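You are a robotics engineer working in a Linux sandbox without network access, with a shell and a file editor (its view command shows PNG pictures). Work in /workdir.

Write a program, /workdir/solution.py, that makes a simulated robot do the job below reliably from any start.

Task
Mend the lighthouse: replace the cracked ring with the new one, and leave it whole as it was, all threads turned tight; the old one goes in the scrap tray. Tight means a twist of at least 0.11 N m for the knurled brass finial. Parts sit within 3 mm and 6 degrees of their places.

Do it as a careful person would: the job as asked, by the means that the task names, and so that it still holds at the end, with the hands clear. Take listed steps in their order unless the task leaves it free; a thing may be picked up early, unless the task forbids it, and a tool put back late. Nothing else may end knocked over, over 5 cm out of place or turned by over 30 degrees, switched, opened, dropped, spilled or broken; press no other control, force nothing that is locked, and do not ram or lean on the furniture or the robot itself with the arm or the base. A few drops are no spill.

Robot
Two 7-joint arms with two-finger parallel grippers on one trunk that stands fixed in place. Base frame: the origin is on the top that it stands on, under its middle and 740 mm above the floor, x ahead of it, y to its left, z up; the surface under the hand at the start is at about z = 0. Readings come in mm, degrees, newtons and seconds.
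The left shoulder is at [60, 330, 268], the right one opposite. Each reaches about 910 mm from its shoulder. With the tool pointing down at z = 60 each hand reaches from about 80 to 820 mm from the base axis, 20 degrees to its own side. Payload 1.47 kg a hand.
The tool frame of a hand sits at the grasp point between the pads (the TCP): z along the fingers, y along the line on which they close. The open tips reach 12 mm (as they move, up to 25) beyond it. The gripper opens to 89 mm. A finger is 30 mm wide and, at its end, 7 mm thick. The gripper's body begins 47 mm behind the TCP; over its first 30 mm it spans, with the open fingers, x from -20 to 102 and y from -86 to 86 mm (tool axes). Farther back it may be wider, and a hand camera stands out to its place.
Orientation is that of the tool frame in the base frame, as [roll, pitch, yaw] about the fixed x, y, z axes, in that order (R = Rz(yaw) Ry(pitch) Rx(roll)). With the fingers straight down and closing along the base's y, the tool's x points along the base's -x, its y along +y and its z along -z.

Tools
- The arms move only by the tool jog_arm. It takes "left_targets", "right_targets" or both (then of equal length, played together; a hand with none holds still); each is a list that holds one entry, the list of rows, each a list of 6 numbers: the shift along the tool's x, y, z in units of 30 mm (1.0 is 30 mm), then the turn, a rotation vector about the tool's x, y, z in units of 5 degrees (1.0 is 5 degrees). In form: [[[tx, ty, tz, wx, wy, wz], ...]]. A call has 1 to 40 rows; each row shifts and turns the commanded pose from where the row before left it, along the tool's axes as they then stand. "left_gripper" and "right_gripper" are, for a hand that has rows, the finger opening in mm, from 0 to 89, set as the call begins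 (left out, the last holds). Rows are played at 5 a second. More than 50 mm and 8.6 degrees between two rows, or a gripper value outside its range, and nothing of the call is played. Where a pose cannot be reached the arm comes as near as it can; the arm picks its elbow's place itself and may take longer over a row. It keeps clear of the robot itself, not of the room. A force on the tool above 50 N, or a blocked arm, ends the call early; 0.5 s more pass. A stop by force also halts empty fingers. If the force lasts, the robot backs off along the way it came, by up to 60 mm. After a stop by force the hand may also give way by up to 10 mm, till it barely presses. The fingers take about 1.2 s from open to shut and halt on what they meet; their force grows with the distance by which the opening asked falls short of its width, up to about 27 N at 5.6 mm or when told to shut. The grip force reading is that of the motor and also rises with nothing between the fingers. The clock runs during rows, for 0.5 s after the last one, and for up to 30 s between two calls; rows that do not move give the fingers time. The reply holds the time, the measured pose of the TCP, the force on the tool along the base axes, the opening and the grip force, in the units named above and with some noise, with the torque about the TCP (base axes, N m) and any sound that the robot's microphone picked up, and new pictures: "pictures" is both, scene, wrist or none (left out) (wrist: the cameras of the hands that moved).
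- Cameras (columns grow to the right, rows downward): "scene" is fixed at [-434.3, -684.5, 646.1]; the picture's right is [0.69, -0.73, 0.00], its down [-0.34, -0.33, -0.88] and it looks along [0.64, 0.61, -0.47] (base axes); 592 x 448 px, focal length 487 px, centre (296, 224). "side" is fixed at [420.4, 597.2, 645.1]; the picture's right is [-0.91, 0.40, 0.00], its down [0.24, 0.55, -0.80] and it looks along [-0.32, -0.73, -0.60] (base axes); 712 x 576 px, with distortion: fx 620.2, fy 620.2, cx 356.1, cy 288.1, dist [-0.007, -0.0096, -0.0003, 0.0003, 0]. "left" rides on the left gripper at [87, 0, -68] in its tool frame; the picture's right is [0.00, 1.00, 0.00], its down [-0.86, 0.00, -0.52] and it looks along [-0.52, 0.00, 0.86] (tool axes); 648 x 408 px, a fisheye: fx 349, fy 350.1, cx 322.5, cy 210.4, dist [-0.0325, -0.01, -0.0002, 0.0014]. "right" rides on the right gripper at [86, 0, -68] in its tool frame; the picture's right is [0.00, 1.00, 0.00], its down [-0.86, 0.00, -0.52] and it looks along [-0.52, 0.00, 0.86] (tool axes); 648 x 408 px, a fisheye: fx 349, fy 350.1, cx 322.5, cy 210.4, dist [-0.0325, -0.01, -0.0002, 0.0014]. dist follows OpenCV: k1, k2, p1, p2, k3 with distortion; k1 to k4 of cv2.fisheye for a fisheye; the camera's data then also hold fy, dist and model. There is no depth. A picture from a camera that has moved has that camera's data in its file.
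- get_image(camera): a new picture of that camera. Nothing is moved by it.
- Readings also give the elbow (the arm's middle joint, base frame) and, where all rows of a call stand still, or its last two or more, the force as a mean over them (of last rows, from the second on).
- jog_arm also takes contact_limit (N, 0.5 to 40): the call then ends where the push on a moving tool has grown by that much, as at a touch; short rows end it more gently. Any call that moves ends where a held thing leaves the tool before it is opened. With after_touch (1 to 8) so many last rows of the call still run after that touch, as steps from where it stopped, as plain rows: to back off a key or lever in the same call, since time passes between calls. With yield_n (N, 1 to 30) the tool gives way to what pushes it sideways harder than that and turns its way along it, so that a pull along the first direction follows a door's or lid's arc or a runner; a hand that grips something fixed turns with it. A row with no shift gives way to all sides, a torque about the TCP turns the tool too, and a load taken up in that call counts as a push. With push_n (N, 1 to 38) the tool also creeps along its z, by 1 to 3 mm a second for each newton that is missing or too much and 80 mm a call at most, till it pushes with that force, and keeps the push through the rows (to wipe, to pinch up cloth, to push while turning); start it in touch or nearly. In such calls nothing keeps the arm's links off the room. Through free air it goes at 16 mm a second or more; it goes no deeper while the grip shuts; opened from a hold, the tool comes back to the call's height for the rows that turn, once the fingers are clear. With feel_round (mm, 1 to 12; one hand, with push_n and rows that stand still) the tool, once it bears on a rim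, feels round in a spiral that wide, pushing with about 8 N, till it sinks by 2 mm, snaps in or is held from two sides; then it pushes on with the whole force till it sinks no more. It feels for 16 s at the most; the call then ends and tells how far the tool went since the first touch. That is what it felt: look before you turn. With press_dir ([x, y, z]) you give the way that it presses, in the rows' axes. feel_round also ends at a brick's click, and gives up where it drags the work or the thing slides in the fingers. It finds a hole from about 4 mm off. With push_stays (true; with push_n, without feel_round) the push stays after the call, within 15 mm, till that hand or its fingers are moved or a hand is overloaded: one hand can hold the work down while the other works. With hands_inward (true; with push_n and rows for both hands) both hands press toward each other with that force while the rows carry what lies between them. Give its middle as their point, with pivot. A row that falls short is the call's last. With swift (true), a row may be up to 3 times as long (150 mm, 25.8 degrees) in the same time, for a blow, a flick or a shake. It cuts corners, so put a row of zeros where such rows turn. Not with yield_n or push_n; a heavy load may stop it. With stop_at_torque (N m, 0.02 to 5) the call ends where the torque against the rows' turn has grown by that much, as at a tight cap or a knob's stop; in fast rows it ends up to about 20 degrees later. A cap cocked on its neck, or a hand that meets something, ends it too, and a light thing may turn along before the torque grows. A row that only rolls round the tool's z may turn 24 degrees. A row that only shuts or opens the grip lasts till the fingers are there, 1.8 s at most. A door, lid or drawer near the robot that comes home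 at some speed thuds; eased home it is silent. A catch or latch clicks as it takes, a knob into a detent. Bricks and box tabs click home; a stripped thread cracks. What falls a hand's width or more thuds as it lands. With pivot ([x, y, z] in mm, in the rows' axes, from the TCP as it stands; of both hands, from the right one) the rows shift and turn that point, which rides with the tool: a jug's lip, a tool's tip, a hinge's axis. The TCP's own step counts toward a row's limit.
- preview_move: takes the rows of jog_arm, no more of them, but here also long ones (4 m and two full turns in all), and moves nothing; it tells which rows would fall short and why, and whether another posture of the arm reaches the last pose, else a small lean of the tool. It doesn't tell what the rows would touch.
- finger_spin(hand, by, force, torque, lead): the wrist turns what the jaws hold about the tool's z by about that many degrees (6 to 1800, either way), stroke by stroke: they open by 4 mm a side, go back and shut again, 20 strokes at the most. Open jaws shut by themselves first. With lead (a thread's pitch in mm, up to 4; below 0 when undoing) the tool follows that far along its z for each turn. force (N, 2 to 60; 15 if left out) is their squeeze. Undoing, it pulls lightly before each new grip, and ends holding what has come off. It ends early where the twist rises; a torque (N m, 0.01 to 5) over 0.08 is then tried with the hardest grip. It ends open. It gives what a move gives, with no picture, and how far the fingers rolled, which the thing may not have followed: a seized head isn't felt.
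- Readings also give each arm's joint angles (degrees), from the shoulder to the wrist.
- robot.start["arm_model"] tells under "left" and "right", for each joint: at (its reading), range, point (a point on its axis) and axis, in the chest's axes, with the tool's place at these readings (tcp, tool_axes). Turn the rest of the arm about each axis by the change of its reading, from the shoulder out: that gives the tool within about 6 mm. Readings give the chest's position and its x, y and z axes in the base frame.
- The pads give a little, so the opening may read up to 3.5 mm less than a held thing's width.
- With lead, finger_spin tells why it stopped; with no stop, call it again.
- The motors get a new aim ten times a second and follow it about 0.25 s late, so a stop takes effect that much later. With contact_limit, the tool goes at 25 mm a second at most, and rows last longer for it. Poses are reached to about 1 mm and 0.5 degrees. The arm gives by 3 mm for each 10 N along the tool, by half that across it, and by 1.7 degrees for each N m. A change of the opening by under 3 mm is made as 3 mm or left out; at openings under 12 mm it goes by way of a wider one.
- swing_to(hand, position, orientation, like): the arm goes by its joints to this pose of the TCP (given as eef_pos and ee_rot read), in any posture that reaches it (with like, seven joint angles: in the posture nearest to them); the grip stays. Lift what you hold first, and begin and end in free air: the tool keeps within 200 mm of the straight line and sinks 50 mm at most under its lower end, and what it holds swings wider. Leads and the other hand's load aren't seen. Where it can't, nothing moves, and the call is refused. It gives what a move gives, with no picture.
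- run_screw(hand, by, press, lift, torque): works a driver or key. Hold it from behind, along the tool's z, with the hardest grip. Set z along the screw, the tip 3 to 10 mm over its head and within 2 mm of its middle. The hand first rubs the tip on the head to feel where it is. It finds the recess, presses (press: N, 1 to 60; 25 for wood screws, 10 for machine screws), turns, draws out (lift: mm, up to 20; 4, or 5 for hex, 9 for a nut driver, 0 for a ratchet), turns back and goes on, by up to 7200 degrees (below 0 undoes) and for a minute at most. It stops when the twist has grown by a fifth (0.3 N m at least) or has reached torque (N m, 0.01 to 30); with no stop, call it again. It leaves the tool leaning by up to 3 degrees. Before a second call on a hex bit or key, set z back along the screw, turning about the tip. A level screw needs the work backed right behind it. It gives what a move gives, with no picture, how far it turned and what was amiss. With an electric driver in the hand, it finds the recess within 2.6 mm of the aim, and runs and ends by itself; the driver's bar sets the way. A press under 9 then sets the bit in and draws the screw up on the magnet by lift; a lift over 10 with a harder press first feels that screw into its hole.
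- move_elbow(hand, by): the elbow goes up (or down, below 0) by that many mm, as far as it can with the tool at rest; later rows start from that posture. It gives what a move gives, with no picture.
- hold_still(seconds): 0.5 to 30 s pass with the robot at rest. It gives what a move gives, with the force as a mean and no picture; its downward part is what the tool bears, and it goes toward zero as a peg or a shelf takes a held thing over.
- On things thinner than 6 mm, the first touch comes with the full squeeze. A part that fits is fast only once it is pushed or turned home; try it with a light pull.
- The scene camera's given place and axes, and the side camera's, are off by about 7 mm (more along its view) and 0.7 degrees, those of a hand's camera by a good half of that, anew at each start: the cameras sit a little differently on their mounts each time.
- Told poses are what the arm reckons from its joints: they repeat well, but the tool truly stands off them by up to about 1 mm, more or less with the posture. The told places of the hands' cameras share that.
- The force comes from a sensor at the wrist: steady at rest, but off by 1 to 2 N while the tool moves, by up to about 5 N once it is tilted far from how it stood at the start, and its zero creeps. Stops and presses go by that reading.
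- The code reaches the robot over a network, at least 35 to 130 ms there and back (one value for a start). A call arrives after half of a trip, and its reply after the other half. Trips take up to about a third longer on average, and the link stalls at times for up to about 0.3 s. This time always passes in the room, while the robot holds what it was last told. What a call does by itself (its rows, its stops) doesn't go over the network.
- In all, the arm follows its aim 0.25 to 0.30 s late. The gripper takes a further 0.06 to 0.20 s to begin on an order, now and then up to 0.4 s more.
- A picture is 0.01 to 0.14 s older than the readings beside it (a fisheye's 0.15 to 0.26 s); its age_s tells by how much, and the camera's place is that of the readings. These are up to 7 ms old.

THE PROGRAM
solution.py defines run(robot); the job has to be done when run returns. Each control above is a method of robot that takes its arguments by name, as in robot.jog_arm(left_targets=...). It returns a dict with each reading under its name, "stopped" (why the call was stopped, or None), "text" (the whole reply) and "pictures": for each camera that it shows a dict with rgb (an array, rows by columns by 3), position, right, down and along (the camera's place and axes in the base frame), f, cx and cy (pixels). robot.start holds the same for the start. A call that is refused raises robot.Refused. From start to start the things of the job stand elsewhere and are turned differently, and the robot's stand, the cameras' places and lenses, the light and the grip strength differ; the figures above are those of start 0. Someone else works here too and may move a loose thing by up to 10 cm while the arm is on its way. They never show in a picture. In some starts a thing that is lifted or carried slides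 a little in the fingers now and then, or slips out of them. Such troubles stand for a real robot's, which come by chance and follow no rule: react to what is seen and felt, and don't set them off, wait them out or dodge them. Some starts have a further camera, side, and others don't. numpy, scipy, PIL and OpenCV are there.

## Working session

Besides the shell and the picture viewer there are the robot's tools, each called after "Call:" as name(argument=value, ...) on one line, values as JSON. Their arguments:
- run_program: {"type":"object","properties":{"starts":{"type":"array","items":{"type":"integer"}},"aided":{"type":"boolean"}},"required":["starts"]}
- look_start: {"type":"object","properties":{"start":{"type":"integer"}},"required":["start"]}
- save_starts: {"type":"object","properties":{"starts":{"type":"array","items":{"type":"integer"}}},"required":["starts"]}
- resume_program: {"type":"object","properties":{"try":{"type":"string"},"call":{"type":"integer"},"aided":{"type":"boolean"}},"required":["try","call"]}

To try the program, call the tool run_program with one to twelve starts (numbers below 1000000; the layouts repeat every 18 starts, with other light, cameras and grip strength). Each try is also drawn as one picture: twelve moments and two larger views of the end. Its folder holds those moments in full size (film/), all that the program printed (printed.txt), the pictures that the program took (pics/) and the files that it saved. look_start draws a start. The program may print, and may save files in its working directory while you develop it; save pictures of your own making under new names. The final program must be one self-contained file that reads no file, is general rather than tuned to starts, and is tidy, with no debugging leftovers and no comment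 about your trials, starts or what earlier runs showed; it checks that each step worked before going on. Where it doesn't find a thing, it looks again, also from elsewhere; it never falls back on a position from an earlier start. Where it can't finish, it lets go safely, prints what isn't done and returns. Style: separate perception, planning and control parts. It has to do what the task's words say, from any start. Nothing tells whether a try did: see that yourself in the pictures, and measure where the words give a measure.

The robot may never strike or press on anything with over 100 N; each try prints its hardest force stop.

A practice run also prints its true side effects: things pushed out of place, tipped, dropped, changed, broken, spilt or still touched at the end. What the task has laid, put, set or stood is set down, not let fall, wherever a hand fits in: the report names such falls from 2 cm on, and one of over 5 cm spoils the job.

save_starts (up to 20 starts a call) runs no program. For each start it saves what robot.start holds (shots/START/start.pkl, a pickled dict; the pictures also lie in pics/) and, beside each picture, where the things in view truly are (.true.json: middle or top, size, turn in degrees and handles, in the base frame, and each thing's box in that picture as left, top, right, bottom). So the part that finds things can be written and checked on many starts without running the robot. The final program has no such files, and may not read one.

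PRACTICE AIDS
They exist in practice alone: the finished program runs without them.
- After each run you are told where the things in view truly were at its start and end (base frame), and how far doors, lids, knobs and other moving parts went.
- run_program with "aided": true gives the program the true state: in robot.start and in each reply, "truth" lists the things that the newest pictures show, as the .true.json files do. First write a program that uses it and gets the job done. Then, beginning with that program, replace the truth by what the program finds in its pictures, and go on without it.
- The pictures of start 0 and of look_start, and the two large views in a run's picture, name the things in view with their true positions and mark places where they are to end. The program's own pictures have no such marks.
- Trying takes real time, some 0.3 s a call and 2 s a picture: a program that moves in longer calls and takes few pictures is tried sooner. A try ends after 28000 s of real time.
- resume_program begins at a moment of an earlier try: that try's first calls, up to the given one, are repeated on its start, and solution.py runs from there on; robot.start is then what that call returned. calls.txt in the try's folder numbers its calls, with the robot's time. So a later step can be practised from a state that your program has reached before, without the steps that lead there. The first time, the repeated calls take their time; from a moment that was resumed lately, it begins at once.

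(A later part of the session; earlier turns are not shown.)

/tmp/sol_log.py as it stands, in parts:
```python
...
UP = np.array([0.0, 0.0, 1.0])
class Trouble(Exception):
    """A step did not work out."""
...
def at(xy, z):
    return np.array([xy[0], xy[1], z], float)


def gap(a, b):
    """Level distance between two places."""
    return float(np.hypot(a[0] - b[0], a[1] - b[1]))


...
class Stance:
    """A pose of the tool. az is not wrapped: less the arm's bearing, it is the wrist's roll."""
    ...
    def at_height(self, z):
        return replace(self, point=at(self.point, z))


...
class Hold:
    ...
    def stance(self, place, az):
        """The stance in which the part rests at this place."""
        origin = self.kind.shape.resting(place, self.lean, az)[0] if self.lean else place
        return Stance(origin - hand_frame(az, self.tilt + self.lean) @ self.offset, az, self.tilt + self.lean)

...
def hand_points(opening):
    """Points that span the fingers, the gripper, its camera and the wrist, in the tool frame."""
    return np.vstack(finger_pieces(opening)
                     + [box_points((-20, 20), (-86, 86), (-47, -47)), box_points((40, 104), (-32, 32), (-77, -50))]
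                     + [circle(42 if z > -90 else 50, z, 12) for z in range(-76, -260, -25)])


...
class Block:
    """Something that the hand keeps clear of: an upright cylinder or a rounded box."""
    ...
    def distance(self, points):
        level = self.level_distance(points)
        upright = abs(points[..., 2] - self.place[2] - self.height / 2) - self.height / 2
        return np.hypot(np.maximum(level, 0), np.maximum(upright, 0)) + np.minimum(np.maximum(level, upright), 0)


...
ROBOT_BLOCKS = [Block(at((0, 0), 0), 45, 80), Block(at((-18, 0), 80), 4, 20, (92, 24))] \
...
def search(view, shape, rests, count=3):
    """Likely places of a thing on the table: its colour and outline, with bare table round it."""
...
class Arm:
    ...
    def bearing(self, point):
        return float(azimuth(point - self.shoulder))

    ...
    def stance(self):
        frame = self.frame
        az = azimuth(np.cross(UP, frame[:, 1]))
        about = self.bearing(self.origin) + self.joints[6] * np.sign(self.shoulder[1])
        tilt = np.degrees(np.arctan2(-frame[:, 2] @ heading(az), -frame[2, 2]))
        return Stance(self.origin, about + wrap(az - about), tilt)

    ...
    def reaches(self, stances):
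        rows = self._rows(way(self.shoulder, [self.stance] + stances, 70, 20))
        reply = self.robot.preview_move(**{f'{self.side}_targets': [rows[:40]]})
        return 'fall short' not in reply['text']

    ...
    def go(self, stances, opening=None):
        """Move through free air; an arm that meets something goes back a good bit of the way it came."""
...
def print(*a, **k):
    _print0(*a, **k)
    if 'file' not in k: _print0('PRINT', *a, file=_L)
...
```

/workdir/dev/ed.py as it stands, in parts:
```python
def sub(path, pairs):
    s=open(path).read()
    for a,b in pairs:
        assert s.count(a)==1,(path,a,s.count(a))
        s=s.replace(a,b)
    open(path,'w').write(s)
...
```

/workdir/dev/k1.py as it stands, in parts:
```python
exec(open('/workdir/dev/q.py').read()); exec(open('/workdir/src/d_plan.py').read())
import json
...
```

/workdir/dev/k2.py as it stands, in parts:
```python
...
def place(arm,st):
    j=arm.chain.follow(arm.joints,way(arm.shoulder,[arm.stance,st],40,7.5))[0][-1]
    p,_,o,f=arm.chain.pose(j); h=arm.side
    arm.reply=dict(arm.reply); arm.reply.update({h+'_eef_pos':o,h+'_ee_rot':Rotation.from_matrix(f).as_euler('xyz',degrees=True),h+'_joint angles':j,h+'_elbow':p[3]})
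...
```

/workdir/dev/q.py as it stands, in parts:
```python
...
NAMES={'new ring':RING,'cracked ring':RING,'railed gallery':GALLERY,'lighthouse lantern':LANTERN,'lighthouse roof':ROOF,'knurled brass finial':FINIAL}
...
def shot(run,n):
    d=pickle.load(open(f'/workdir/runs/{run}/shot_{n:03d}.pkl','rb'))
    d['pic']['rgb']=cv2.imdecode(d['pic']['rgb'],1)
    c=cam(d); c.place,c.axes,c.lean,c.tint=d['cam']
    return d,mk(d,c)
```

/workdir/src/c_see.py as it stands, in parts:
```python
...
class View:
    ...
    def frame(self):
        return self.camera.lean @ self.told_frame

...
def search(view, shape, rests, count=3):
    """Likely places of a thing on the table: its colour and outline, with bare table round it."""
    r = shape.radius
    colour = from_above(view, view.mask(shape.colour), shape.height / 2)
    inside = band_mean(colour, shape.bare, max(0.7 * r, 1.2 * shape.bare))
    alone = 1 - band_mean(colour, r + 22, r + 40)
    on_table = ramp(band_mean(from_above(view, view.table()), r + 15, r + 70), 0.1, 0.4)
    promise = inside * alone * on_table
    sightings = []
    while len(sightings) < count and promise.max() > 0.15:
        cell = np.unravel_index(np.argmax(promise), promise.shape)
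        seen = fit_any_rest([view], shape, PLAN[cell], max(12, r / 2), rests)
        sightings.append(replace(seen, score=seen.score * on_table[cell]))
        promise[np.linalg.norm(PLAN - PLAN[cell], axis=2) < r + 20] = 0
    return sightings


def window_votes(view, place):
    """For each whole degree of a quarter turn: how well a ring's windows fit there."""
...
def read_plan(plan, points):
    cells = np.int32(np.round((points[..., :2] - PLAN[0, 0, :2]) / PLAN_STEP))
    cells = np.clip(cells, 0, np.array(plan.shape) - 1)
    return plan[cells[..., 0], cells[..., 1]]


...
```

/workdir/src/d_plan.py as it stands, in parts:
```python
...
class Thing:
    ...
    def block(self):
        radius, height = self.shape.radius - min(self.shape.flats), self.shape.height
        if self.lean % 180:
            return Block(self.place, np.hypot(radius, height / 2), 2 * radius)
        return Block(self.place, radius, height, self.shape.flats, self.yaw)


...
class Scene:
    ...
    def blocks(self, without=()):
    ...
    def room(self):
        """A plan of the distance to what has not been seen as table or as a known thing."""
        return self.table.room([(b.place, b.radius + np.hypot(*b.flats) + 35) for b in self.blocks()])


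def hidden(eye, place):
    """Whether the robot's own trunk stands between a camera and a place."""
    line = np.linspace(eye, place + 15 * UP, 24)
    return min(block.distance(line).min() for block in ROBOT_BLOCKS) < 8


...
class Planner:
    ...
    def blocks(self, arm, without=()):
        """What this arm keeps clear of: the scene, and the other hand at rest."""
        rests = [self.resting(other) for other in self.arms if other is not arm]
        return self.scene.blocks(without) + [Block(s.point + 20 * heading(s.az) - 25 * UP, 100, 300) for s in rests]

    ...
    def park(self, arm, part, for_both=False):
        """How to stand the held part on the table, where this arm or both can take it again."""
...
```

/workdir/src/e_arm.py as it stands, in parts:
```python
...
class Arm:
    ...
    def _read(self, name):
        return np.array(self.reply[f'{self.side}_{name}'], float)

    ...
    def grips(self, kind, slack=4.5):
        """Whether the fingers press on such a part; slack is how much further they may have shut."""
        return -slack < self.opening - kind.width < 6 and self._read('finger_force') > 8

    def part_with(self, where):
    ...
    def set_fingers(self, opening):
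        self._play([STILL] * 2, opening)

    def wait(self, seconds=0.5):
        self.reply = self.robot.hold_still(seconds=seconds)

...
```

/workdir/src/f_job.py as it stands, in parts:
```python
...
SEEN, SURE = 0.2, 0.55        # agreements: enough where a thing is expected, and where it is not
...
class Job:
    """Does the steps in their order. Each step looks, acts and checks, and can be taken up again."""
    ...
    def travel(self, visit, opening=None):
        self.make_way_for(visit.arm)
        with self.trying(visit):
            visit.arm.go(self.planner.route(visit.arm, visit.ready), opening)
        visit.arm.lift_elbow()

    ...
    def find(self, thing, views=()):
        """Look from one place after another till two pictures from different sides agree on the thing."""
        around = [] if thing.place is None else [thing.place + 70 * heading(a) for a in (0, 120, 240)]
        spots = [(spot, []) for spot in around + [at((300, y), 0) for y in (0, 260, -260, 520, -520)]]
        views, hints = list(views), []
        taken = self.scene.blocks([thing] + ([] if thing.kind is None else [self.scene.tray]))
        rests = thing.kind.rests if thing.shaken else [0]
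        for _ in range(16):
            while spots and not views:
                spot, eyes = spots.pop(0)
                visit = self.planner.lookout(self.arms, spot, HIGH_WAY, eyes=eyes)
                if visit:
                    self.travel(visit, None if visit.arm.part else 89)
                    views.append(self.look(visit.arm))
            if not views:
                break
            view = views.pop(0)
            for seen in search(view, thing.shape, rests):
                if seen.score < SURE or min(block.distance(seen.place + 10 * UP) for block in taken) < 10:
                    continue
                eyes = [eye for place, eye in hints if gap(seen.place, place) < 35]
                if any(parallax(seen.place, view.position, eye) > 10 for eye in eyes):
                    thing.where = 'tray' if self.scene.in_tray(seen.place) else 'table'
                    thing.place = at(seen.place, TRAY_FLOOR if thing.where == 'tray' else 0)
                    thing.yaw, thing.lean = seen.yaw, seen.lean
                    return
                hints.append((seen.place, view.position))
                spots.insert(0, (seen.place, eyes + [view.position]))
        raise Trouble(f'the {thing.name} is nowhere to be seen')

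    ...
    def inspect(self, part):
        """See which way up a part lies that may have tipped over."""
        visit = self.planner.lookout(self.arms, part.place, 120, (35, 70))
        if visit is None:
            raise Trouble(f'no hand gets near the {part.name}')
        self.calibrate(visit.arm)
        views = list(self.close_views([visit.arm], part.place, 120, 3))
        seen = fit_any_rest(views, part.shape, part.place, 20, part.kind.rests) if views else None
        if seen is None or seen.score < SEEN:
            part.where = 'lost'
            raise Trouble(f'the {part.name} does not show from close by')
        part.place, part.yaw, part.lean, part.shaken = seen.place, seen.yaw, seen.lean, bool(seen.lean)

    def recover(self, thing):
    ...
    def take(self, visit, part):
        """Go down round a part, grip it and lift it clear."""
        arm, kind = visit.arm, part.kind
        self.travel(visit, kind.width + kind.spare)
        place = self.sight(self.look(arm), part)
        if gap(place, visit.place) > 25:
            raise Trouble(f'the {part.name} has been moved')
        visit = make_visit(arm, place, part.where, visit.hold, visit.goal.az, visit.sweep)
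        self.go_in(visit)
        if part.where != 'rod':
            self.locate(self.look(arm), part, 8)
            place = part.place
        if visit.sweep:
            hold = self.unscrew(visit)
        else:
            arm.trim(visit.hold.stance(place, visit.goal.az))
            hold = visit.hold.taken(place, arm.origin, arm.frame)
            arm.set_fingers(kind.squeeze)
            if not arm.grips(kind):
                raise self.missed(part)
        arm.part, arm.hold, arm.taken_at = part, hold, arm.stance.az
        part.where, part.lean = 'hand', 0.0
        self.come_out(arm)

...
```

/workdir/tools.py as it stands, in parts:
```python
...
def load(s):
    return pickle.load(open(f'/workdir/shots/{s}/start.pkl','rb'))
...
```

```bash
cd /workdir && python3 - <<'E'
import sys; sys.path.insert(0,'dev')
from ed import *
sub('src/e_arm.py',[("""self._read('finger_force') > 8
""","""self._read('finger_force') > 3
"""),
("""    def wait(self, seconds=0.5):""","""    def shut_on(self, kind):
        \"\"\"Grip such a part firmly; tells whether there is one between the fingers.\"\"\"
        self.set_fingers(kind.squeeze)
        if self.grips(kind) and self._read('finger_force') < 12:
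            self.set_fingers(0)
            self.set_fingers(kind.squeeze)
        return self.grips(kind)

    def wait(self, seconds=0.5):""")])
sub('src/f_job.py',[("""            arm.set_fingers(kind.squeeze)
            if not arm.grips(kind):
""","""            if not arm.shut_on(kind):
""")])
E
cat > dev/q40.py <<'E'
exec(open('/workdir/dev/q.py').read())
from multiprocessing import Pool
def one(f):
    run=f.split('/')[-2]; n=int(f[-7:-4]); d=pickle.load(open(f,'rb'))
    if d['pose'][0][2]<300 or d['part']: return []
    d,v=shot(run,n); out=[]
    T=[np.array(t.get('centre',t.get('top'))) for t in d['truth'] if t['name'] in NAMES or 'rock' in t['name']]
    for name,k in list(NAMES.items())[1:]:
        for s in search(v,k.shape,k.rests):
            if s.score>0.45 and min([gap(s.place,p) for p in T]+[999])>90: out.append((run,n,name,s.place[:2].round(),round(float(s.score),2),s.lean))
    return out or [None]
if __name__=='__main__':
    fs=sorted(sum([glob.glob(f'/workdir/runs/{r}_start*/shot_*.pkl') for r in sys.argv[1:]],[]))
    with Pool(4) as p: R=[r for r in p.map(one,fs) if r]
    print(len(R),'views')
    for r in sum(R,[]):
        if r: print(*r)
E
nproc; time python3 dev/q40.py 030 031
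```

```text
2
90 views
030_start130 0 lighthouse lantern [ 143. -216.] 0.73 90
030_start130 0 lighthouse lantern [ 193. -135.] 0.52 90
030_start130 0 lighthouse roof [ 167. -179.] 0.79 0
030_start130 0 lighthouse roof [ 160. -160.] 0.7 148
030_start130 0 knurled brass finial [ 147. -218.] 0.86 144
030_start130 0 knurled brass finial [ 197. -138.] 0.71 0
030_start130 1 lighthouse lantern [141.  79.] 0.68 90
030_start130 1 lighthouse roof [159.  31.] 0.74 148
030_start130 1 knurled brass finial [140.  78.] 0.64 0
030_start130 1 knurled brass finial [140.  79.] 0.56 144
030_start130 2 cracked ring [141. 614.] 0.51 0
030_start130 3 cracked ring [144. 613.] 0.76 0
030_start131 0 railed gallery [ 129. -194.] 0.51 0
030_start131 0 railed gallery [ 432. -227.] 0.48 90
030_start131 0 lighthouse lantern [ 128. -204.] 0.57 90
030_start131 0 lighthouse roof [  97. -256.] 0.79 0
030_start131 0 lighthouse roof [ 102. -258.] 0.78 0
030_start131 0 knurled brass finial [ 129. -207.] 0.75 0
030_start131 0 knurled brass finial [ 132. -210.] 0.75 0
030_start131 1 cracked ring [120. 559.] 0.49 97.6
030_start131 1 railed gallery [-43.  97.] 0.66 0
030_start131 1 lighthouse lantern [73.  6.] 0.65 90
030_start131 1 lighthouse roof [119. -14.] 0.92 148
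030_start131 1 knurled brass finial [77. 14.] 0.72 144
030_start131 2 cracked ring [ 89. 552.] 0.6 97.6
030_start131 2 railed gallery [447. 416.] 0.7 90
030_start131 3 railed gallery [426. 343.] 0.69 90
030_start132 0 railed gallery [91. 94.] 0.7 90
030_start132 0 railed gallery [-6. 89.] 0.59 90
030_start132 0 lighthouse lantern [155. 216.] 0.73 90
030_start132 0 knurled brass finial [149. 217.] 0.66 0
030_start132 0 knurled brass finial [149. 216.] 0.66 0
030_start132 1 railed gallery [-41.  92.] 0.6 0
030_start132 2 railed gallery [ 15. 120.] 0.67 90
030_start132 2 railed gallery [191. 505.] 0.45 0
030_start132 2 lighthouse lantern [155. 284.] 0.86 90
030_start132 2 knurled brass finial [155. 292.] 0.46 0
030_start132 3 railed gallery [527. 373.] 0.67 90
030_start132 3 railed gallery [572. 267.] 0.63 90
030_start132 3 lighthouse lantern [264.  75.] 0.74 90
030_start132 3 lighthouse roof [263. 117.] 0.7 0
030_start132 3 knurled brass finial [264.  76.] 0.76 144
030_start132 3 knurled brass finial [269.  67.] 0.67 144
030_start132 4 railed gallery [260. 120.] 0.66 90
030_start132 4 lighthouse lantern [148. 142.] 0.77 90
030_start132 4 lighthouse roof [166. 189.] 0.73 148
030_start132 4 knurled brass finial [146. 142.] 0.62 0
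030_start132 4 knurled brass finial [145. 142.] 0.63 0
030_start132 5 railed gallery [ 17. 120.] 0.67 90
030_start132 5 railed gallery [197. 492.] 0.53 90
030_start132 5 lighthouse lantern [154. 288.] 0.82 90
030_start132 5 knurled brass finial [159. 291.] 0.5 144
030_start132 6 railed gallery [226. 613.] 0.57 90
030_start133 0 lighthouse roof [  33. -173.] 0.48 180
030_start133 0 knurled brass finial [  65. -150.] 0.45 0
030_start133 1 cracked ring [ 74. 613.] 0.5 97.6
030_start133 1 knurled brass finial [-0. 82.] 0.47 90
030_start133 2 lighthouse roof [634. 464.] 0.7 90
030_start133 3 lighthouse roof [646. 482.] 0.61 90
030_start134 0 railed gallery [ -51. -104.] 0.6 0
030_start134 0 lighthouse lantern [141.  55.] 0.79 90
030_start134 0 lighthouse roof [165.  96.] 0.72 148
030_start134 0 knurled brass finial [140.  57.] 0.69 0
030_start134 0 knurled brass finial [140.  57.] 0.69 0
030_start134 1 lighthouse roof [169. 332.] 0.73 0
030_start134 2 railed gallery [ -13. -177.] 0.46 0
030_start134 4 cracked ring [  1. 804.] 0.59 97.6
030_start134 26 railed gallery [131. 425.] 0.48 90
030_start134 50 railed gallery [34. 24.] 0.48 90
030_start134 51 cracked ring [176. 820.] 0.49 0
030_start134 51 cracked ring [-41. 819.] 0.46 0
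030_start135 0 railed gallery [ 127. -193.] 0.58 0
030_start135 0 lighthouse lantern [ 119. -208.] 0.46 0
030_start135 0 lighthouse roof [  94. -257.] 0.78 0
030_start135 0 lighthouse roof [ 103. -242.] 0.79 180
030_start135 0 knurled brass finial [ 124. -207.] 0.79 0
030_start135 2 cracked ring [ 93. 572.] 0.57 0
030_start135 3 cracked ring [ 88. 571.] 0.66 0
030_start135 3 railed gallery [13. 58.] 0.46 90
030_start136 0 railed gallery [-49. -96.] 0.64 0
030_start136 0 railed gallery [113. 128.] 0.52 90
030_start136 0 lighthouse lantern [208. 238.] 0.79 90
030_start136 0 knurled brass finial [199. 242.] 0.59 0
030_start136 1 railed gallery [252. 405.] 0.58 0
030_start136 1 knurled brass finial [247. 417.] 0.5 144
030_start136 2 railed gallery [-30. -62.] 0.46 90
030_start137 0 railed gallery [ 186. -134.] 0.51 0
030_start137 0 lighthouse lantern [ 132. -225.] 0.76 90
030_start137 0 lighthouse lantern [ 182. -137.] 0.55 90
030_start137 0 lighthouse lantern [ 130. -230.] 0.64 0
030_start137 0 lighthouse roof [ 161. -193.] 0.75 0
030_start137 0 lighthouse roof [ 161. -195.] 0.74 0
030_start137 0 knurled brass finial [ 135. -226.] 0.85 90
030_start137 0 knurled brass finial [ 187. -140.] 0.69 0
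030_start137 0 knurled brass finial [ 189. -145.] 0.76 0
030_start137 1 railed gallery [102. -11.] 0.67 90
030_start137 1 railed gallery [  37. -589.] 0.66 0
030_start137 1 knurled brass finial [ 465. -556.] 0.51 0
030_start137 3 cracked ring [147. 634.] 0.52 0
030_start137 4 cracked ring [144. 633.] 0.83 0
030_start137 4 cracked ring [103. 629.] 0.47 180
030_start137 44 lighthouse roof [134. -91.] 0.67 90
030_start137 44 lighthouse roof [667. 404.] 0.65 90
030_start138 0 railed gallery [ 12. 102.] 0.59 90
030_start138 0 railed gallery [ 38. 104.] 0.52 90
030_start138 0 lighthouse lantern [ 138. -184.] 0.46 0
030_start138 0 lighthouse roof [ 116. -229.] 0.82 0
030_start138 0 lighthouse roof [ 116. -230.] 0.73 0
030_start138 0 knurled brass finial [ 145. -183.] 0.81 0
030_start138 0 knurled brass finial [  89. -261.] 0.48 0
030_start138 1 cracked ring [120. 562.] 0.51 0
030_start138 1 railed gallery [-53. 102.] 0.57 0
030_start138 2 railed gallery [230. 507.] 0.8 90
030_start138 2 railed gallery [ 16. 125.] 0.75 90
030_start138 2 railed gallery [-62. 170.] 0.63 90
030_start138 2 lighthouse lantern [ 103. -203.] 0.74 90
030_start138 2 knurled brass finial [ 101. -202.] 0.66 0
030_start138 2 knurled brass finial [ 101. -202.] 0.67 0
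030_start138 3 cracked ring [ 98. 518.] 0.68 97.6
030_start138 3 railed gallery [338. 226.] 0.68 0
030_start138 3 railed gallery [541. 580.] 0.63 90
030_start138 3 railed gallery [528. 557.] 0.69 90
030_start138 4 railed gallery [336. 168.] 0.68 90
030_start138 4 railed gallery [-68. 128.] 0.63 90
030_start138 4 railed gallery [508. 508.] 0.59 90
030_start139 0 railed gallery [ 132. -143.] 0.51 0
030_start139 0 lighthouse lantern [  64. -230.] 0.76 90
030_start139 0 lighthouse lantern [ 120. -154.] 0.46 0
030_start139 0 lighthouse roof [  96. -199.] 0.76 0
030_start139 0 lighthouse roof [  90. -174.] 0.77 148
030_start139 0 knurled brass finial [  67. -233.] 0.87 144
030_start139 0 knurled brass finial [ 123. -150.] 0.8 0
030_start139 0 knurled brass finial [  67. -232.] 0.86 144
030_start139 1 lighthouse lantern [ 446. -454.] 0.5 90
030_start139 1 knurled brass finial [ 445. -467.] 0.59 0
030_start139 2 lighthouse lantern [ 226. -142.] 0.84 90
030_start139 2 knurled brass finial [ 228. -143.] 0.53 0
030_start139 4 cracked ring [ 76. 636.] 0.47 0
030_start139 28 cracked ring [ 76. 609.] 0.54 97.6
030_start140 0 railed gallery [ 126. -216.] 0.55 0
030_start140 0 railed gallery [ -60. -113.] 0.5 0
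030_start140 0 lighthouse lantern [ 118. -220.] 0.53 90
030_start140 0 lighthouse roof [  89. -279.] 0.79 0
030_start140 0 lighthouse roof [  89. -284.] 0.53 0
030_start140 0 lighthouse roof [  84. -250.] 0.61 148
030_start140 0 knurled brass finial [ 115. -217.] 0.72 144
030_start140 0 knurled brass finial [ 122. -229.] 0.64 144
030_start140 2 cracked ring [ 75. 581.] 0.94 0
030_start140 2 cracked ring [ 75. 580.] 0.94 0
030_start140 2 railed gallery [ 7. 55.] 0.48 90
030_start146 0 lighthouse roof [311. 347.] 0.62 90
030_start146 1 railed gallery [165. 243.] 0.51 0
030_start146 1 railed gallery [-55. 104.] 0.47 0
030_start146 1 lighthouse lantern [160. 252.] 0.51 90
030_start146 1 lighthouse roof [135. 318.] 0.73 0
030_start146 1 lighthouse roof [134. 319.] 0.47 0
030_start146 1 knurled brass finial [163. 253.] 0.71 0
030_start146 1 knurled brass finial [109. 349.] 0.63 0
030_start146 1 knurled brass finial [148. 251.] 0.55 0
031_start132 0 railed gallery [91. 94.] 0.7 90
031_start132 0 railed gallery [-6. 89.] 0.58 90
031_start132 0 lighthouse lantern [150. 212.] 0.75 90
031_start132 0 knurled brass finial [149. 212.] 0.65 0
031_start132 0 knurled brass finial [149. 216.] 0.65 0
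031_start132 1 railed gallery [-40.  91.] 0.57 0
031_start132 2 railed gallery [ 17. 118.] 0.67 90
031_start132 2 railed gallery [192. 505.] 0.46 0
031_start132 2 lighthouse lantern [153. 286.] 0.83 90
031_start132 2 knurled brass finial [157. 291.] 0.47 0
031_start132 3 railed gallery [524. 375.] 0.67 90
031_start132 3 railed gallery [568. 270.] 0.63 90
031_start132 3 lighthouse lantern [263.  76.] 0.74 90
031_start132 3 lighthouse lantern [261.  86.] 0.74 90
031_start132 3 lighthouse roof [240. 127.] 0.74 148
031_start132 3 knurled brass finial [261.  76.] 0.75 144
031_start132 4 railed gallery [259. 121.] 0.66 90
031_start132 4 lighthouse lantern [147. 142.] 0.76 90
031_start132 4 lighthouse roof [185. 173.] 0.72 148
031_start132 4 knurled brass finial [146. 142.] 0.66 144
031_start132 4 knurled brass finial [145. 142.] 0.64 0
031_start132 5 railed gallery [ 17. 119.] 0.67 90
031_start132 5 railed gallery [194. 492.] 0.57 90
031_start132 5 lighthouse lantern [158. 290.] 0.82 90
031_start132 5 knurled brass finial [158. 290.] 0.5 144
031_start132 6 railed gallery [188. 491.] 0.49 90
031_start132 6 railed gallery [224. 619.] 0.6 90
031_start132 46 lighthouse lantern [218. 344.] 0.66 90
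031_start132 46 lighthouse roof [387. 152.] 0.48 90
031_start132 46 knurled brass finial [204. 352.] 0.63 0
031_start132 46 knurled brass finial [204. 352.] 0.64 0
031_start132 47 lighthouse lantern [261. 349.] 0.68 90
031_start132 47 knurled brass finial [277. 352.] 0.49 0
031_start132 47 knurled brass finial [256. 360.] 0.63 144
031_start132 53 lighthouse lantern [214. 343.] 0.65 90
031_start132 53 lighthouse roof [387. 153.] 0.45 90
031_start132 53 knurled brass finial [205. 351.] 0.65 144
031_start132 53 knurled brass finial [223. 356.] 0.64 90
031_start132 54 lighthouse lantern [264. 351.] 0.66 90
031_start132 54 knurled brass finial [273. 357.] 0.62 0
031_start132 54 knurled brass finial [273. 359.] 0.61 0
031_start132 60 lighthouse lantern [214. 346.] 0.65 90
031_start132 60 lighthouse roof [387. 152.] 0.49 90
031_start132 60 knurled brass finial [204. 350.] 0.66 144
031_start132 60 knurled brass finial [222. 359.] 0.59 90
031_start132 61 lighthouse lantern [270. 344.] 0.66 90
031_start132 61 knurled brass finial [287. 346.] 0.53 0
031_start132 61 knurled brass finial [264. 356.] 0.66 144
031_start132 67 lighthouse lantern [218. 344.] 0.66 90
031_start132 67 lighthouse roof [387. 153.] 0.47 90
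031_start132 67 knurled brass finial [204. 350.] 0.65 144
031_start132 67 knurled brass finial [223. 359.] 0.62 90
031_start132 68 lighthouse lantern [284. 330.] 0.7 90
031_start132 68 knurled brass finial [295. 329.] 0.58 144
031_start132 74 lighthouse lantern [218. 344.] 0.66 90
031_start132 74 lighthouse roof [387. 153.] 0.48 90
031_start132 74 knurled brass finial [205. 350.] 0.64 144
031_start132 74 knurled brass finial [204. 353.] 0.61 0
031_start132 75 knurled brass finial [293. 330.] 0.62 144
031_start132 81 lighthouse lantern [218. 345.] 0.66 90
031_start132 81 lighthouse roof [387. 153.] 0.5 90
031_start132 81 knurled brass finial [205. 351.] 0.63 144
031_start132 81 knurled brass finial [205. 351.] 0.63 144
031_start132 82 knurled brass finial [272. 337.] 0.58 90
031_start132 88 lighthouse lantern [218. 344.] 0.65 90
031_start132 88 lighthouse roof [387. 152.] 0.47 90
031_start132 88 knurled brass finial [204. 352.] 0.63 0
031_start132 88 knurled brass finial [220. 359.] 0.57 0
031_start139 0 railed gallery [ 130. -141.] 0.55 0
031_start139 0 lighthouse lantern [  69. -232.] 0.77 90
031_start139 0 lighthouse lantern [ 122. -149.] 0.53 90
031_start139 0 lighthouse roof [  96. -198.] 0.77 0
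031_start139 0 lighthouse roof [ 112. -187.] 0.77 148
031_start139 0 knurled brass finial [  68. -232.] 0.87 144
031_start139 0 knurled brass finial [ 123. -140.] 0.61 0
031_start139 0 knurled brass finial [  69. -232.] 0.86 144
031_start139 1 lighthouse lantern [ 446. -454.] 0.55 90
031_start139 1 knurled brass finial [ 446. -463.] 0.66 144
031_start139 2 lighthouse lantern [ 221. -144.] 0.85 90
031_start139 2 knurled brass finial [ 229. -144.] 0.52 0
031_start139 2 knurled brass finial [ 224. -158.] 0.53 0
031_start139 33 cracked ring [280. 604.] 0.69 97.6
031_start139 33 lighthouse roof [616. 426.] 0.53 90
031_start139 33 lighthouse roof [481. -76.] 0.46 90
real	1m55.780s
user	3m42.050s
sys	0m0.549s
```

```bash
cd /workdir && python3 - <<'E'
import sys; sys.path.insert(0,'dev')
from ed import *
sub('src/d_plan.py',[('''def hidden(eye, place):
    """Whether the robot's own trunk stands between a camera and a place."""
    line = np.linspace(eye, place + 15 * UP, 24)
    return min(block.distance(line).min() for block in ROBOT_BLOCKS) < 8
''','''def hidden(eye, place, blocks=ROBOT_BLOCKS):
    """Whether one of these blocks stands at a place, or between it and a camera."""
    line = np.linspace(eye, place + 15 * UP, 24)
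    return min(block.distance(line).min() for block in blocks) < 8
''')])
sub('src/c_see.py',[('''    return sightings


def window_votes''','''    return sorted(sightings, key=lambda seen: -seen.score)


def window_votes''')])
sub('src/f_job.py',[('''        taken = self.scene.blocks([thing] + ([] if thing.kind is None else [self.scene.tray]))
''','''        others = self.scene.blocks([thing] + ([] if thing.kind is None else [self.scene.tray]))
'''),
('''            view = views.pop(0)
            for seen in search(view, thing.shape, rests):
                if seen.score < SURE or min(block.distance(seen.place + 10 * UP) for block in taken) < 10:
                    continue
''','''            view, doubts = views.pop(0), []
            for seen in search(view, thing.shape, rests):
                if seen.score < SURE or hidden(view.position, seen.place, others):
                    continue
'''),
('''                spots.insert(0, (seen.place, eyes + [view.position]))
''','''                doubts.append((seen.place, eyes + [view.position]))
            spots = doubts + spots
'''),
('''            part.where = 'lost'
            raise Trouble(f'the {part.name} does not show from close by')
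''','''            part.where = 'lost'
            self.scene.shunned.append(Block(part.place, 20, 30))
            raise Trouble(f'the {part.name} does not show from close by')
''')])
E
cat > dev/drop.py <<'E'

# ---------------- dev: let parts fall on purpose, to exercise the recovery ----------------
import os, re
_START = int(re.search(r'start(\d+)', os.getcwd()).group(1))
_PLANS = [
    {('finial', 'table'): (-55, 60), ('lantern', 'rod'): (-55, 70)},
    {('lantern', 'table'): (-60, 70), ('new ring', 'rod'): (25, 80)},
    {('roof', 'table'): (-60, 90), ('finial', 'rod'): (-45, 90)},
    {('gallery', 'table'): (-60, 80), ('cracked ring', 'tray'): (25, 90)},
]
_DROPS = dict(_PLANS[_START % len(_PLANS)])
_deliver0 = Job.deliver
def _deliver(self, arm, where):
    key = (arm.part.name, where)
    if key in _DROPS:
        tilt, z = _DROPS.pop(key)
        visit = self.planner.park(arm, arm.part, True)
        self.travel(visit)
        s = arm.stance
        for az in sorted(arm.bearing(s.point) + np.arange(-140, 141, 20), key=lambda a: abs(a - s.az)):
            goal = Stance(at(visit.place, z), az, tilt); pts = goal.point + hand_points(89) @ goal.frame.T
            mid = replace(goal, point=at(visit.place, 200))
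            if min(b.distance(pts).min() for b in self.scene.blocks()) > 25 and read_plan(self.scene.room(), pts).min() > 20 and arm.reaches([s.at_height(200), mid, goal]):
                arm.go([s.at_height(200), mid, goal]); break
        print('DROP', key, arm.stance.tilt)
        arm.way_out = arm.stance.at_height(200)
        try: arm.set_fingers(85)
        finally: arm.wait(2)
    return _deliver0(self, arm, where)
Job.deliver = _deliver
E
./build.sh log drop; python3 dev/k2.py 0 2>&1 | tail -5
```

```text
2019 lines
      112 1.2s ['r [ 140. -150.] roll 0 tilt 0 sw 0.0 c 2.3+0.0'] 2.0
finial      46 1.3s ['r [ 140. -150.] roll -10 tilt 0 sw 130 c 4.7+11.9'] 62.0
gallery      58 1.7s ['r [ 140. -150.] roll 0 tilt 0 sw 0.0 c 1.9+13.9'] 60.5
cracked ring      1254 3.2s ['r [ 140. -150.] roll 140 tilt -30 sw 0.0 c 1.7+2.8', 'r [106. 160.] roll 20 tilt -30 sw 0.0 c 0.4+0.0'] 0.5
new ring      484 0.2s ['r [ 93. -13.] roll -90 tilt 20 sw 0.0 c 1.6+0.0', 'l [ 140. -150.] roll -20 tilt -30 sw 0.0 c 0.0+0.0'] 4.5
```

Call:
run_program(starts=[144,145,146,147,148,149,150,151], aided=true)

```text
start 144: the program ran to its end; ended at 533 s after 393 calls; force stops 0; side effects: none; picture: runs/033_start144/film.png
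truly, at the start (base frame, mm): new ring middle [93.0, -13.0, 15.0], turned -164.0 degrees; railed gallery middle [140.0, -150.0, 92.0], turned -90.0 degrees; lighthouse lantern middle [140.0, -150.0, 103.0], turned -90.0 degrees; lighthouse roof middle [140.0, -150.0, 127.0], turned -90.0 degrees; knurled brass finial middle [140.0, -150.0, 148.0], turned -90.0 degrees; cracked ring middle [140.0, -150.0, 67.0], turned -90.0 degrees; mayak scrap top [106.0, 160.0, 4.0], turned -55.0 degrees; leaflet middle [464.0, -373.0, 133.0], turned -101.0 degrees; glue bottle middle [545.0, 250.0, 60.0], turned -90.0 degrees
truly, at the end (base frame, mm): new ring middle [93.0, -13.0, 15.0], turned -164.0 degrees; railed gallery middle [140.0, -150.0, 92.0], turned -90.0 degrees; lighthouse lantern middle [140.0, -150.0, 103.0], turned -90.0 degrees; lighthouse roof middle [140.0, -150.0, 127.0], turned -90.0 degrees; knurled brass finial middle [155.0, 79.0, -19.0], turned 151.0 degrees; cracked ring middle [140.0, -150.0, 67.0], turned -90.0 degrees; mayak scrap top [7.0, 189.0, 4.0], turned -111.0 degrees; leaflet middle [464.0, -373.0, 133.0], turned -101.0 degrees; paint pot middle [535.0, 350.0, 26.0], turned -60.0 degrees; glue bottle middle [545.0, 250.0, 60.0], turned -90.0 degrees
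DROP ('finial', 'table') -54.902676725315494
Trying again: the finial has left the fingers.
Trying again: the finial is nowhere to be seen.
Trying again: the finial is nowhere to be seen.
Trying again: the finial is nowhere to be seen.
Trying again: the finial is nowhere to be seen.
Trying again: the finial is nowhere to be seen.
Trying again: the finial is nowhere to be seen.
Trying again: the finial is nowhere to be seen.
Giving up: a step failed too often.
Not done: the cracked ring is not in the scrap tray; the new ring is not on the lighthouse; the finial is not on the lighthouse; the finial has not been tightened.
calls 393 pics 65 real 664

start 145: the program ran to its end; ended at 840 s after 450 calls; force stops 0; side effects: none; picture: runs/033_start145/film.png
truly, at the start (base frame, mm): new ring middle [136.0, -13.0, 15.0], turned -21.0 degrees; railed gallery middle [190.0, -100.0, 92.0], turned -90.0 degrees; lighthouse lantern middle [190.0, -100.0, 103.0], turned -90.0 degrees; lighthouse roof middle [190.0, -100.0, 127.0], turned -90.0 degrees; knurled brass finial middle [190.0, -100.0, 148.0], turned -90.0 degrees; cracked ring middle [190.0, -100.0, 67.0], turned -90.0 degrees; mayak scrap top [98.0, 125.0, 4.0], turned 166.0 degrees; leaflet middle [508.0, -251.0, 133.0], turned -99.0 degrees; lighthouse rock middle [190.0, -100.0, 73.0], turned -90.0 degrees
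truly, at the end (base frame, mm): new ring middle [191.0, -101.0, 67.0], turned 0.0 degrees; railed gallery middle [190.0, -100.0, 92.0], turned -89.0 degrees; lighthouse lantern middle [191.0, -100.0, 103.0], turned -80.0 degrees; lighthouse roof middle [191.0, -100.0, 127.0], turned -89.0 degrees; knurled brass finial middle [190.0, -100.0, 148.0], turned 78.0 degrees; cracked ring middle [98.0, 125.0, 19.0], turned 154.0 degrees; mayak scrap top [98.0, 125.0, 4.0], turned 166.0 degrees; leaflet middle [508.0, -251.0, 133.0], turned -99.0 degrees; glue bottle middle [595.0, 300.0, 60.0], turned -90.0 degrees; paint pot middle [585.0, 400.0, 26.0], turned -60.0 degrees
DROP ('lantern', 'table') -59.703862848966374
Trying again: the lantern has left the fingers.
DROP ('new ring', 'rod') 25.1
Trying again: the new ring has left the fingers.
Trying again: the gallery is not where it was.
The finial bore a twist of 0.15 N m.
The lighthouse is mended.
calls 450 pics 62 real 784

start 146: the program ran to its end; ended at 1007 s after 558 calls; force stops 0; side effects: none; picture: runs/033_start146/film.png
truly, at the start (base frame, mm): new ring middle [103.0, 112.0, 15.0], turned 68.0 degrees; railed gallery middle [219.0, 134.0, 92.0], turned 45.0 degrees; lighthouse lantern middle [219.0, 134.0, 103.0], turned 45.0 degrees; lighthouse roof middle [219.0, 134.0, 127.0], turned 45.0 degrees; knurled brass finial middle [219.0, 134.0, 148.0], turned 45.0 degrees; cracked ring middle [219.0, 134.0, 67.0], turned 45.0 degrees; mayak scrap top [107.0, -166.0, 4.0], turned 65.0 degrees; leaflet middle [378.0, 495.0, 133.0], turned 50.0 degrees; lighthouse rock middle [219.0, 134.0, 73.0], turned 45.0 degrees
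truly, at the end (base frame, mm): new ring middle [220.0, 134.0, 67.0], turned 45.0 degrees; railed gallery middle [219.0, 134.0, 92.0], turned 39.0 degrees; lighthouse lantern middle [219.0, 135.0, 103.0], turned 44.0 degrees; lighthouse roof middle [219.0, 134.0, 127.0], turned 32.0 degrees; knurled brass finial middle [219.0, 134.0, 148.0], turned 166.0 degrees; cracked ring middle [109.0, -165.0, 19.0], turned 178.0 degrees; mayak scrap top [107.0, -166.0, 4.0], turned 65.0 degrees; leaflet middle [378.0, 495.0, 133.0], turned 50.0 degrees
DROP ('roof', 'table') -60.000755747356145
Trying again: the roof has left the fingers.
DROP ('finial', 'rod') -44.80026240249844
Trying again: the finial has left the fingers.
The finial bore a twist of 0.15 N m.
The lighthouse is mended.
calls 558 pics 82 real 918

start 147: the program ran to its end; ended at 965 s after 548 calls; force stops 0; side effects: none; picture: runs/033_start147/film.png
truly, at the start (base frame, mm): new ring middle [198.0, 76.0, 15.0], turned -116.0 degrees; railed gallery middle [240.0, -50.0, 92.0], turned -90.0 degrees; lighthouse lantern middle [240.0, -50.0, 103.0], turned -90.0 degrees; lighthouse roof middle [240.0, -50.0, 127.0], turned -90.0 degrees; knurled brass finial middle [240.0, -50.0, 148.0], turned -90.0 degrees; cracked ring middle [240.0, -50.0, 67.0], turned -90.0 degrees; mayak scrap top [194.0, 274.0, 4.0], turned -105.0 degrees; leaflet middle [468.0, -180.0, 133.0], turned -99.0 degrees; scrap tray middle [194.0, 274.0, 13.0], turned -105.0 degrees; glue bottle middle [645.0, 350.0, 60.0], turned -90.0 degrees; lighthouse rock middle [240.0, -50.0, 73.0], turned -90.0 degrees; paint pot middle [635.0, 450.0, 26.0], turned -60.0 degrees
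truly, at the end (base frame, mm): new ring middle [240.0, -49.0, 67.0], turned 179.0 degrees; railed gallery middle [239.0, -50.0, 92.0], turned -92.0 degrees; lighthouse lantern middle [240.0, -49.0, 103.0], turned -90.0 degrees; lighthouse roof middle [240.0, -50.0, 127.0], turned -90.0 degrees; knurled brass finial middle [240.0, -50.0, 148.0], turned 65.0 degrees; cracked ring middle [194.0, 274.0, 19.0], turned -178.0 degrees; mayak scrap top [194.0, 274.0, 4.0], turned -105.0 degrees; leaflet middle [468.0, -180.0, 133.0], turned -99.0 degrees; glue bottle middle [645.0, 350.0, 60.0], turned -90.0 degrees
DROP ('gallery', 'table') -60.00004723434915
Trying again: the gallery has left the fingers.
DROP ('cracked ring', 'tray') -30.100264815787913
Trying again: the cracked ring has left the fingers.
Trying again: the new ring is not where it was.
Trying again: the roof does not come down on its seat.
Trying again: the roof does not come down on its seat.
Trying again: the roof does not come down on its seat.
The finial bore a twist of 0.15 N m.
The lighthouse is mended.
calls 548 pics 75 real 912

start 148: the program ran to its end; ended at 549 s after 327 calls; force stops 0; side effects: none; picture: runs/033_start148/film.png
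truly, at the start (base frame, mm): new ring middle [293.0, 54.0, 15.0], turned -179.0 degrees; railed gallery middle [240.0, -50.0, 92.0], turned -90.0 degrees; lighthouse lantern middle [240.0, -50.0, 103.0], turned -90.0 degrees; lighthouse roof middle [240.0, -50.0, 127.0], turned -90.0 degrees; knurled brass finial middle [240.0, -50.0, 148.0], turned -90.0 degrees; cracked ring middle [240.0, -50.0, 67.0], turned -90.0 degrees; mayak scrap top [154.0, 159.0, 4.0], turned -113.0 degrees; lighthouse rock middle [240.0, -50.0, 73.0], turned -90.0 degrees; leaflet middle [508.0, -346.0, 133.0], turned -77.0 degrees; scrap tray middle [154.0, 159.0, 13.0], turned -113.0 degrees
truly, at the end (base frame, mm): new ring middle [241.0, -50.0, 67.0], turned -90.0 degrees; railed gallery middle [241.0, -51.0, 92.0], turned -90.0 degrees; lighthouse lantern middle [424.0, -2.0, 18.0], turned -126.0 degrees; lighthouse roof middle [399.0, 150.0, 10.0], turned -53.0 degrees; knurled brass finial middle [462.0, 13.0, 11.0], turned 22.0 degrees; cracked ring middle [154.0, 158.0, 19.0], turned 144.0 degrees; mayak scrap top [154.0, 159.0, 4.0], turned -113.0 degrees; leaflet middle [508.0, -346.0, 133.0], turned -77.0 degrees; glue bottle middle [645.0, 350.0, 60.0], turned -90.0 degrees
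DROP ('finial', 'table') -54.800219052508055
Trying again: the finial has left the fingers.
DROP ('lantern', 'rod') -55.30048671745968
Trying again: the lantern has left the fingers.
Trying again: no hand can get at the fallen lantern.
Trying again: no hand can get at the fallen lantern.
Trying again: no hand can get at the fallen lantern.
Trying again: no hand can get at the fallen lantern.
Trying again: no hand can get at the fallen lantern.
Trying again: no hand can get at the fallen lantern.
Trying again: no hand can get at the fallen lantern.
Giving up: a step failed too often.
Not done: the lantern is not on the lighthouse; the roof is not on the lighthouse; the finial is not on the lighthouse; the finial has not been tightened.
calls 327 pics 49 real 480

start 149: the program ran to its end; ended at 979 s after 537 calls; force stops 0; side effects: none; picture: runs/033_start149/film.png
truly, at the start (base frame, mm): new ring middle [246.0, 26.0, 15.0], turned 131.0 degrees; railed gallery middle [190.0, -100.0, 92.0], turned -90.0 degrees; lighthouse lantern middle [190.0, -100.0, 103.0], turned -90.0 degrees; lighthouse roof middle [190.0, -100.0, 127.0], turned -90.0 degrees; knurled brass finial middle [190.0, -100.0, 148.0], turned -90.0 degrees; cracked ring middle [190.0, -100.0, 67.0], turned -90.0 degrees; mayak scrap top [206.0, 245.0, 4.0], turned -118.0 degrees; leaflet middle [467.0, -394.0, 133.0], turned -90.0 degrees; lighthouse rock middle [190.0, -100.0, 73.0], turned -90.0 degrees
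truly, at the end (base frame, mm): new ring middle [190.0, -100.0, 67.0], turned -90.0 degrees; railed gallery middle [190.0, -100.0, 92.0], turned -90.0 degrees; lighthouse lantern middle [189.0, -100.0, 103.0], turned -84.0 degrees; lighthouse roof middle [189.0, -100.0, 127.0], turned -85.0 degrees; knurled brass finial middle [190.0, -100.0, 148.0], turned 83.0 degrees; cracked ring middle [205.0, 245.0, 19.0], turned 82.0 degrees; mayak scrap top [206.0, 245.0, 4.0], turned -118.0 degrees; leaflet middle [467.0, -394.0, 133.0], turned -90.0 degrees; glue bottle middle [595.0, 300.0, 60.0], turned -90.0 degrees; paint pot middle [585.0, 400.0, 26.0], turned -60.0 degrees
DROP ('lantern', 'table') -59.7000476902248
Trying again: the lantern has left the fingers.
DROP ('new ring', 'rod') 25.200061145142932
Trying again: the new ring has left the fingers.
Trying again: the lantern is not where it was.
The finial bore a twist of 0.15 N m.
The lighthouse is mended.
calls 537 pics 79 real 890

start 150: the program ran to its end; ended at 1163 s after 603 calls; force stops 0; side effects: none; picture: runs/033_start150/film.png
truly, at the start (base frame, mm): new ring middle [270.0, 378.0, 15.0], turned 126.0 degrees; railed gallery middle [240.0, 250.0, 92.0], turned -90.0 degrees; lighthouse lantern middle [240.0, 250.0, 103.0], turned -90.0 degrees; lighthouse roof middle [240.0, 250.0, 127.0], turned -90.0 degrees; knurled brass finial middle [240.0, 250.0, 148.0], turned -90.0 degrees; cracked ring middle [240.0, 250.0, 67.0], turned -90.0 degrees; mayak scrap top [210.0, 540.0, 4.0], turned -85.0 degrees; leaflet middle [467.0, -3.0, 133.0], turned -78.0 degrees; lighthouse rock middle [240.0, 250.0, 73.0], turned -90.0 degrees; scrap tray middle [210.0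, 540.0, 13.0], turned -85.0 degrees
truly, at the end (base frame, mm): new ring middle [239.0, 250.0, 67.0], turned 179.0 degrees; railed gallery middle [240.0, 249.0, 92.0], turned -90.0 degrees; lighthouse lantern middle [239.0, 250.0, 103.0], turned -91.0 degrees; lighthouse roof middle [240.0, 250.0, 127.0], turned -90.0 degrees; knurled brass finial middle [240.0, 250.0, 148.0], turned -118.0 degrees; cracked ring middle [210.0, 540.0, 19.0], turned -141.0 degrees; mayak scrap top [210.0, 540.0, 4.0], turned -85.0 degrees; scrap tray middle [210.0, 540.0, 13.0], turned -85.0 degrees
Trying again: the left arm was stopped on its way.
DROP ('finial', 'rod') -45.00006544986356
Trying again: the finial has left the fingers.
The finial bore a twist of 0.15 N m.
The lighthouse is mended.
calls 603 pics 86 real 1060

start 151: the program ran to its end; ended at 1004 s after 532 calls; force stops 1, the hardest at 61 N; side effects: none; picture: runs/033_start151/film.png
truly, at the start (base frame, mm): new ring middle [232.0, 6.0, 15.0], turned -165.0 degrees; railed gallery middle [140.0, -50.0, 92.0], turned -90.0 degrees; lighthouse lantern middle [140.0, -50.0, 103.0], turned -90.0 degrees; lighthouse roof middle [140.0, -50.0, 127.0], turned -90.0 degrees; knurled brass finial middle [140.0, -50.0, 148.0], turned -90.0 degrees; cracked ring middle [140.0, -50.0, 67.0], turned -90.0 degrees; mayak scrap top [101.0, 191.0, 4.0], turned -96.0 degrees; leaflet middle [461.0, -195.0, 133.0], turned -94.0 degrees; lighthouse rock middle [140.0, -50.0, 73.0], turned -90.0 degrees
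truly, at the end (base frame, mm): new ring middle [140.0, -51.0, 67.0], turned 179.0 degrees; railed gallery middle [140.0, -51.0, 92.0], turned -83.0 degrees; lighthouse lantern middle [140.0, -51.0, 103.0], turned -83.0 degrees; lighthouse roof middle [141.0, -50.0, 127.0], turned -90.0 degrees; knurled brass finial middle [140.0, -50.0, 148.0], turned 79.0 degrees; cracked ring middle [100.0, 191.0, 19.0], turned 94.0 degrees; mayak scrap top [101.0, 191.0, 4.0], turned -96.0 degrees; leaflet middle [461.0, -195.0, 133.0], turned -94.0 degrees; glue bottle middle [545.0, 350.0, 60.0], turned -90.0 degrees; paint pot middle [535.0, 450.0, 26.0], turned -60.0 degrees
DROP ('gallery', 'table') -60.00118085315306
Trying again: the gallery has left the fingers.
Trying again: the left arm fell short.
Trying again: the left arm was stopped on its way.
DROP ('cracked ring', 'tray') 24.900060745959333
Trying again: the cracked ring has left the fingers.
Trying again: the new ring has left the fingers.
The finial bore a twist of 0.15 N m.
The lighthouse is mended.
calls 532 pics 70 real 975
```

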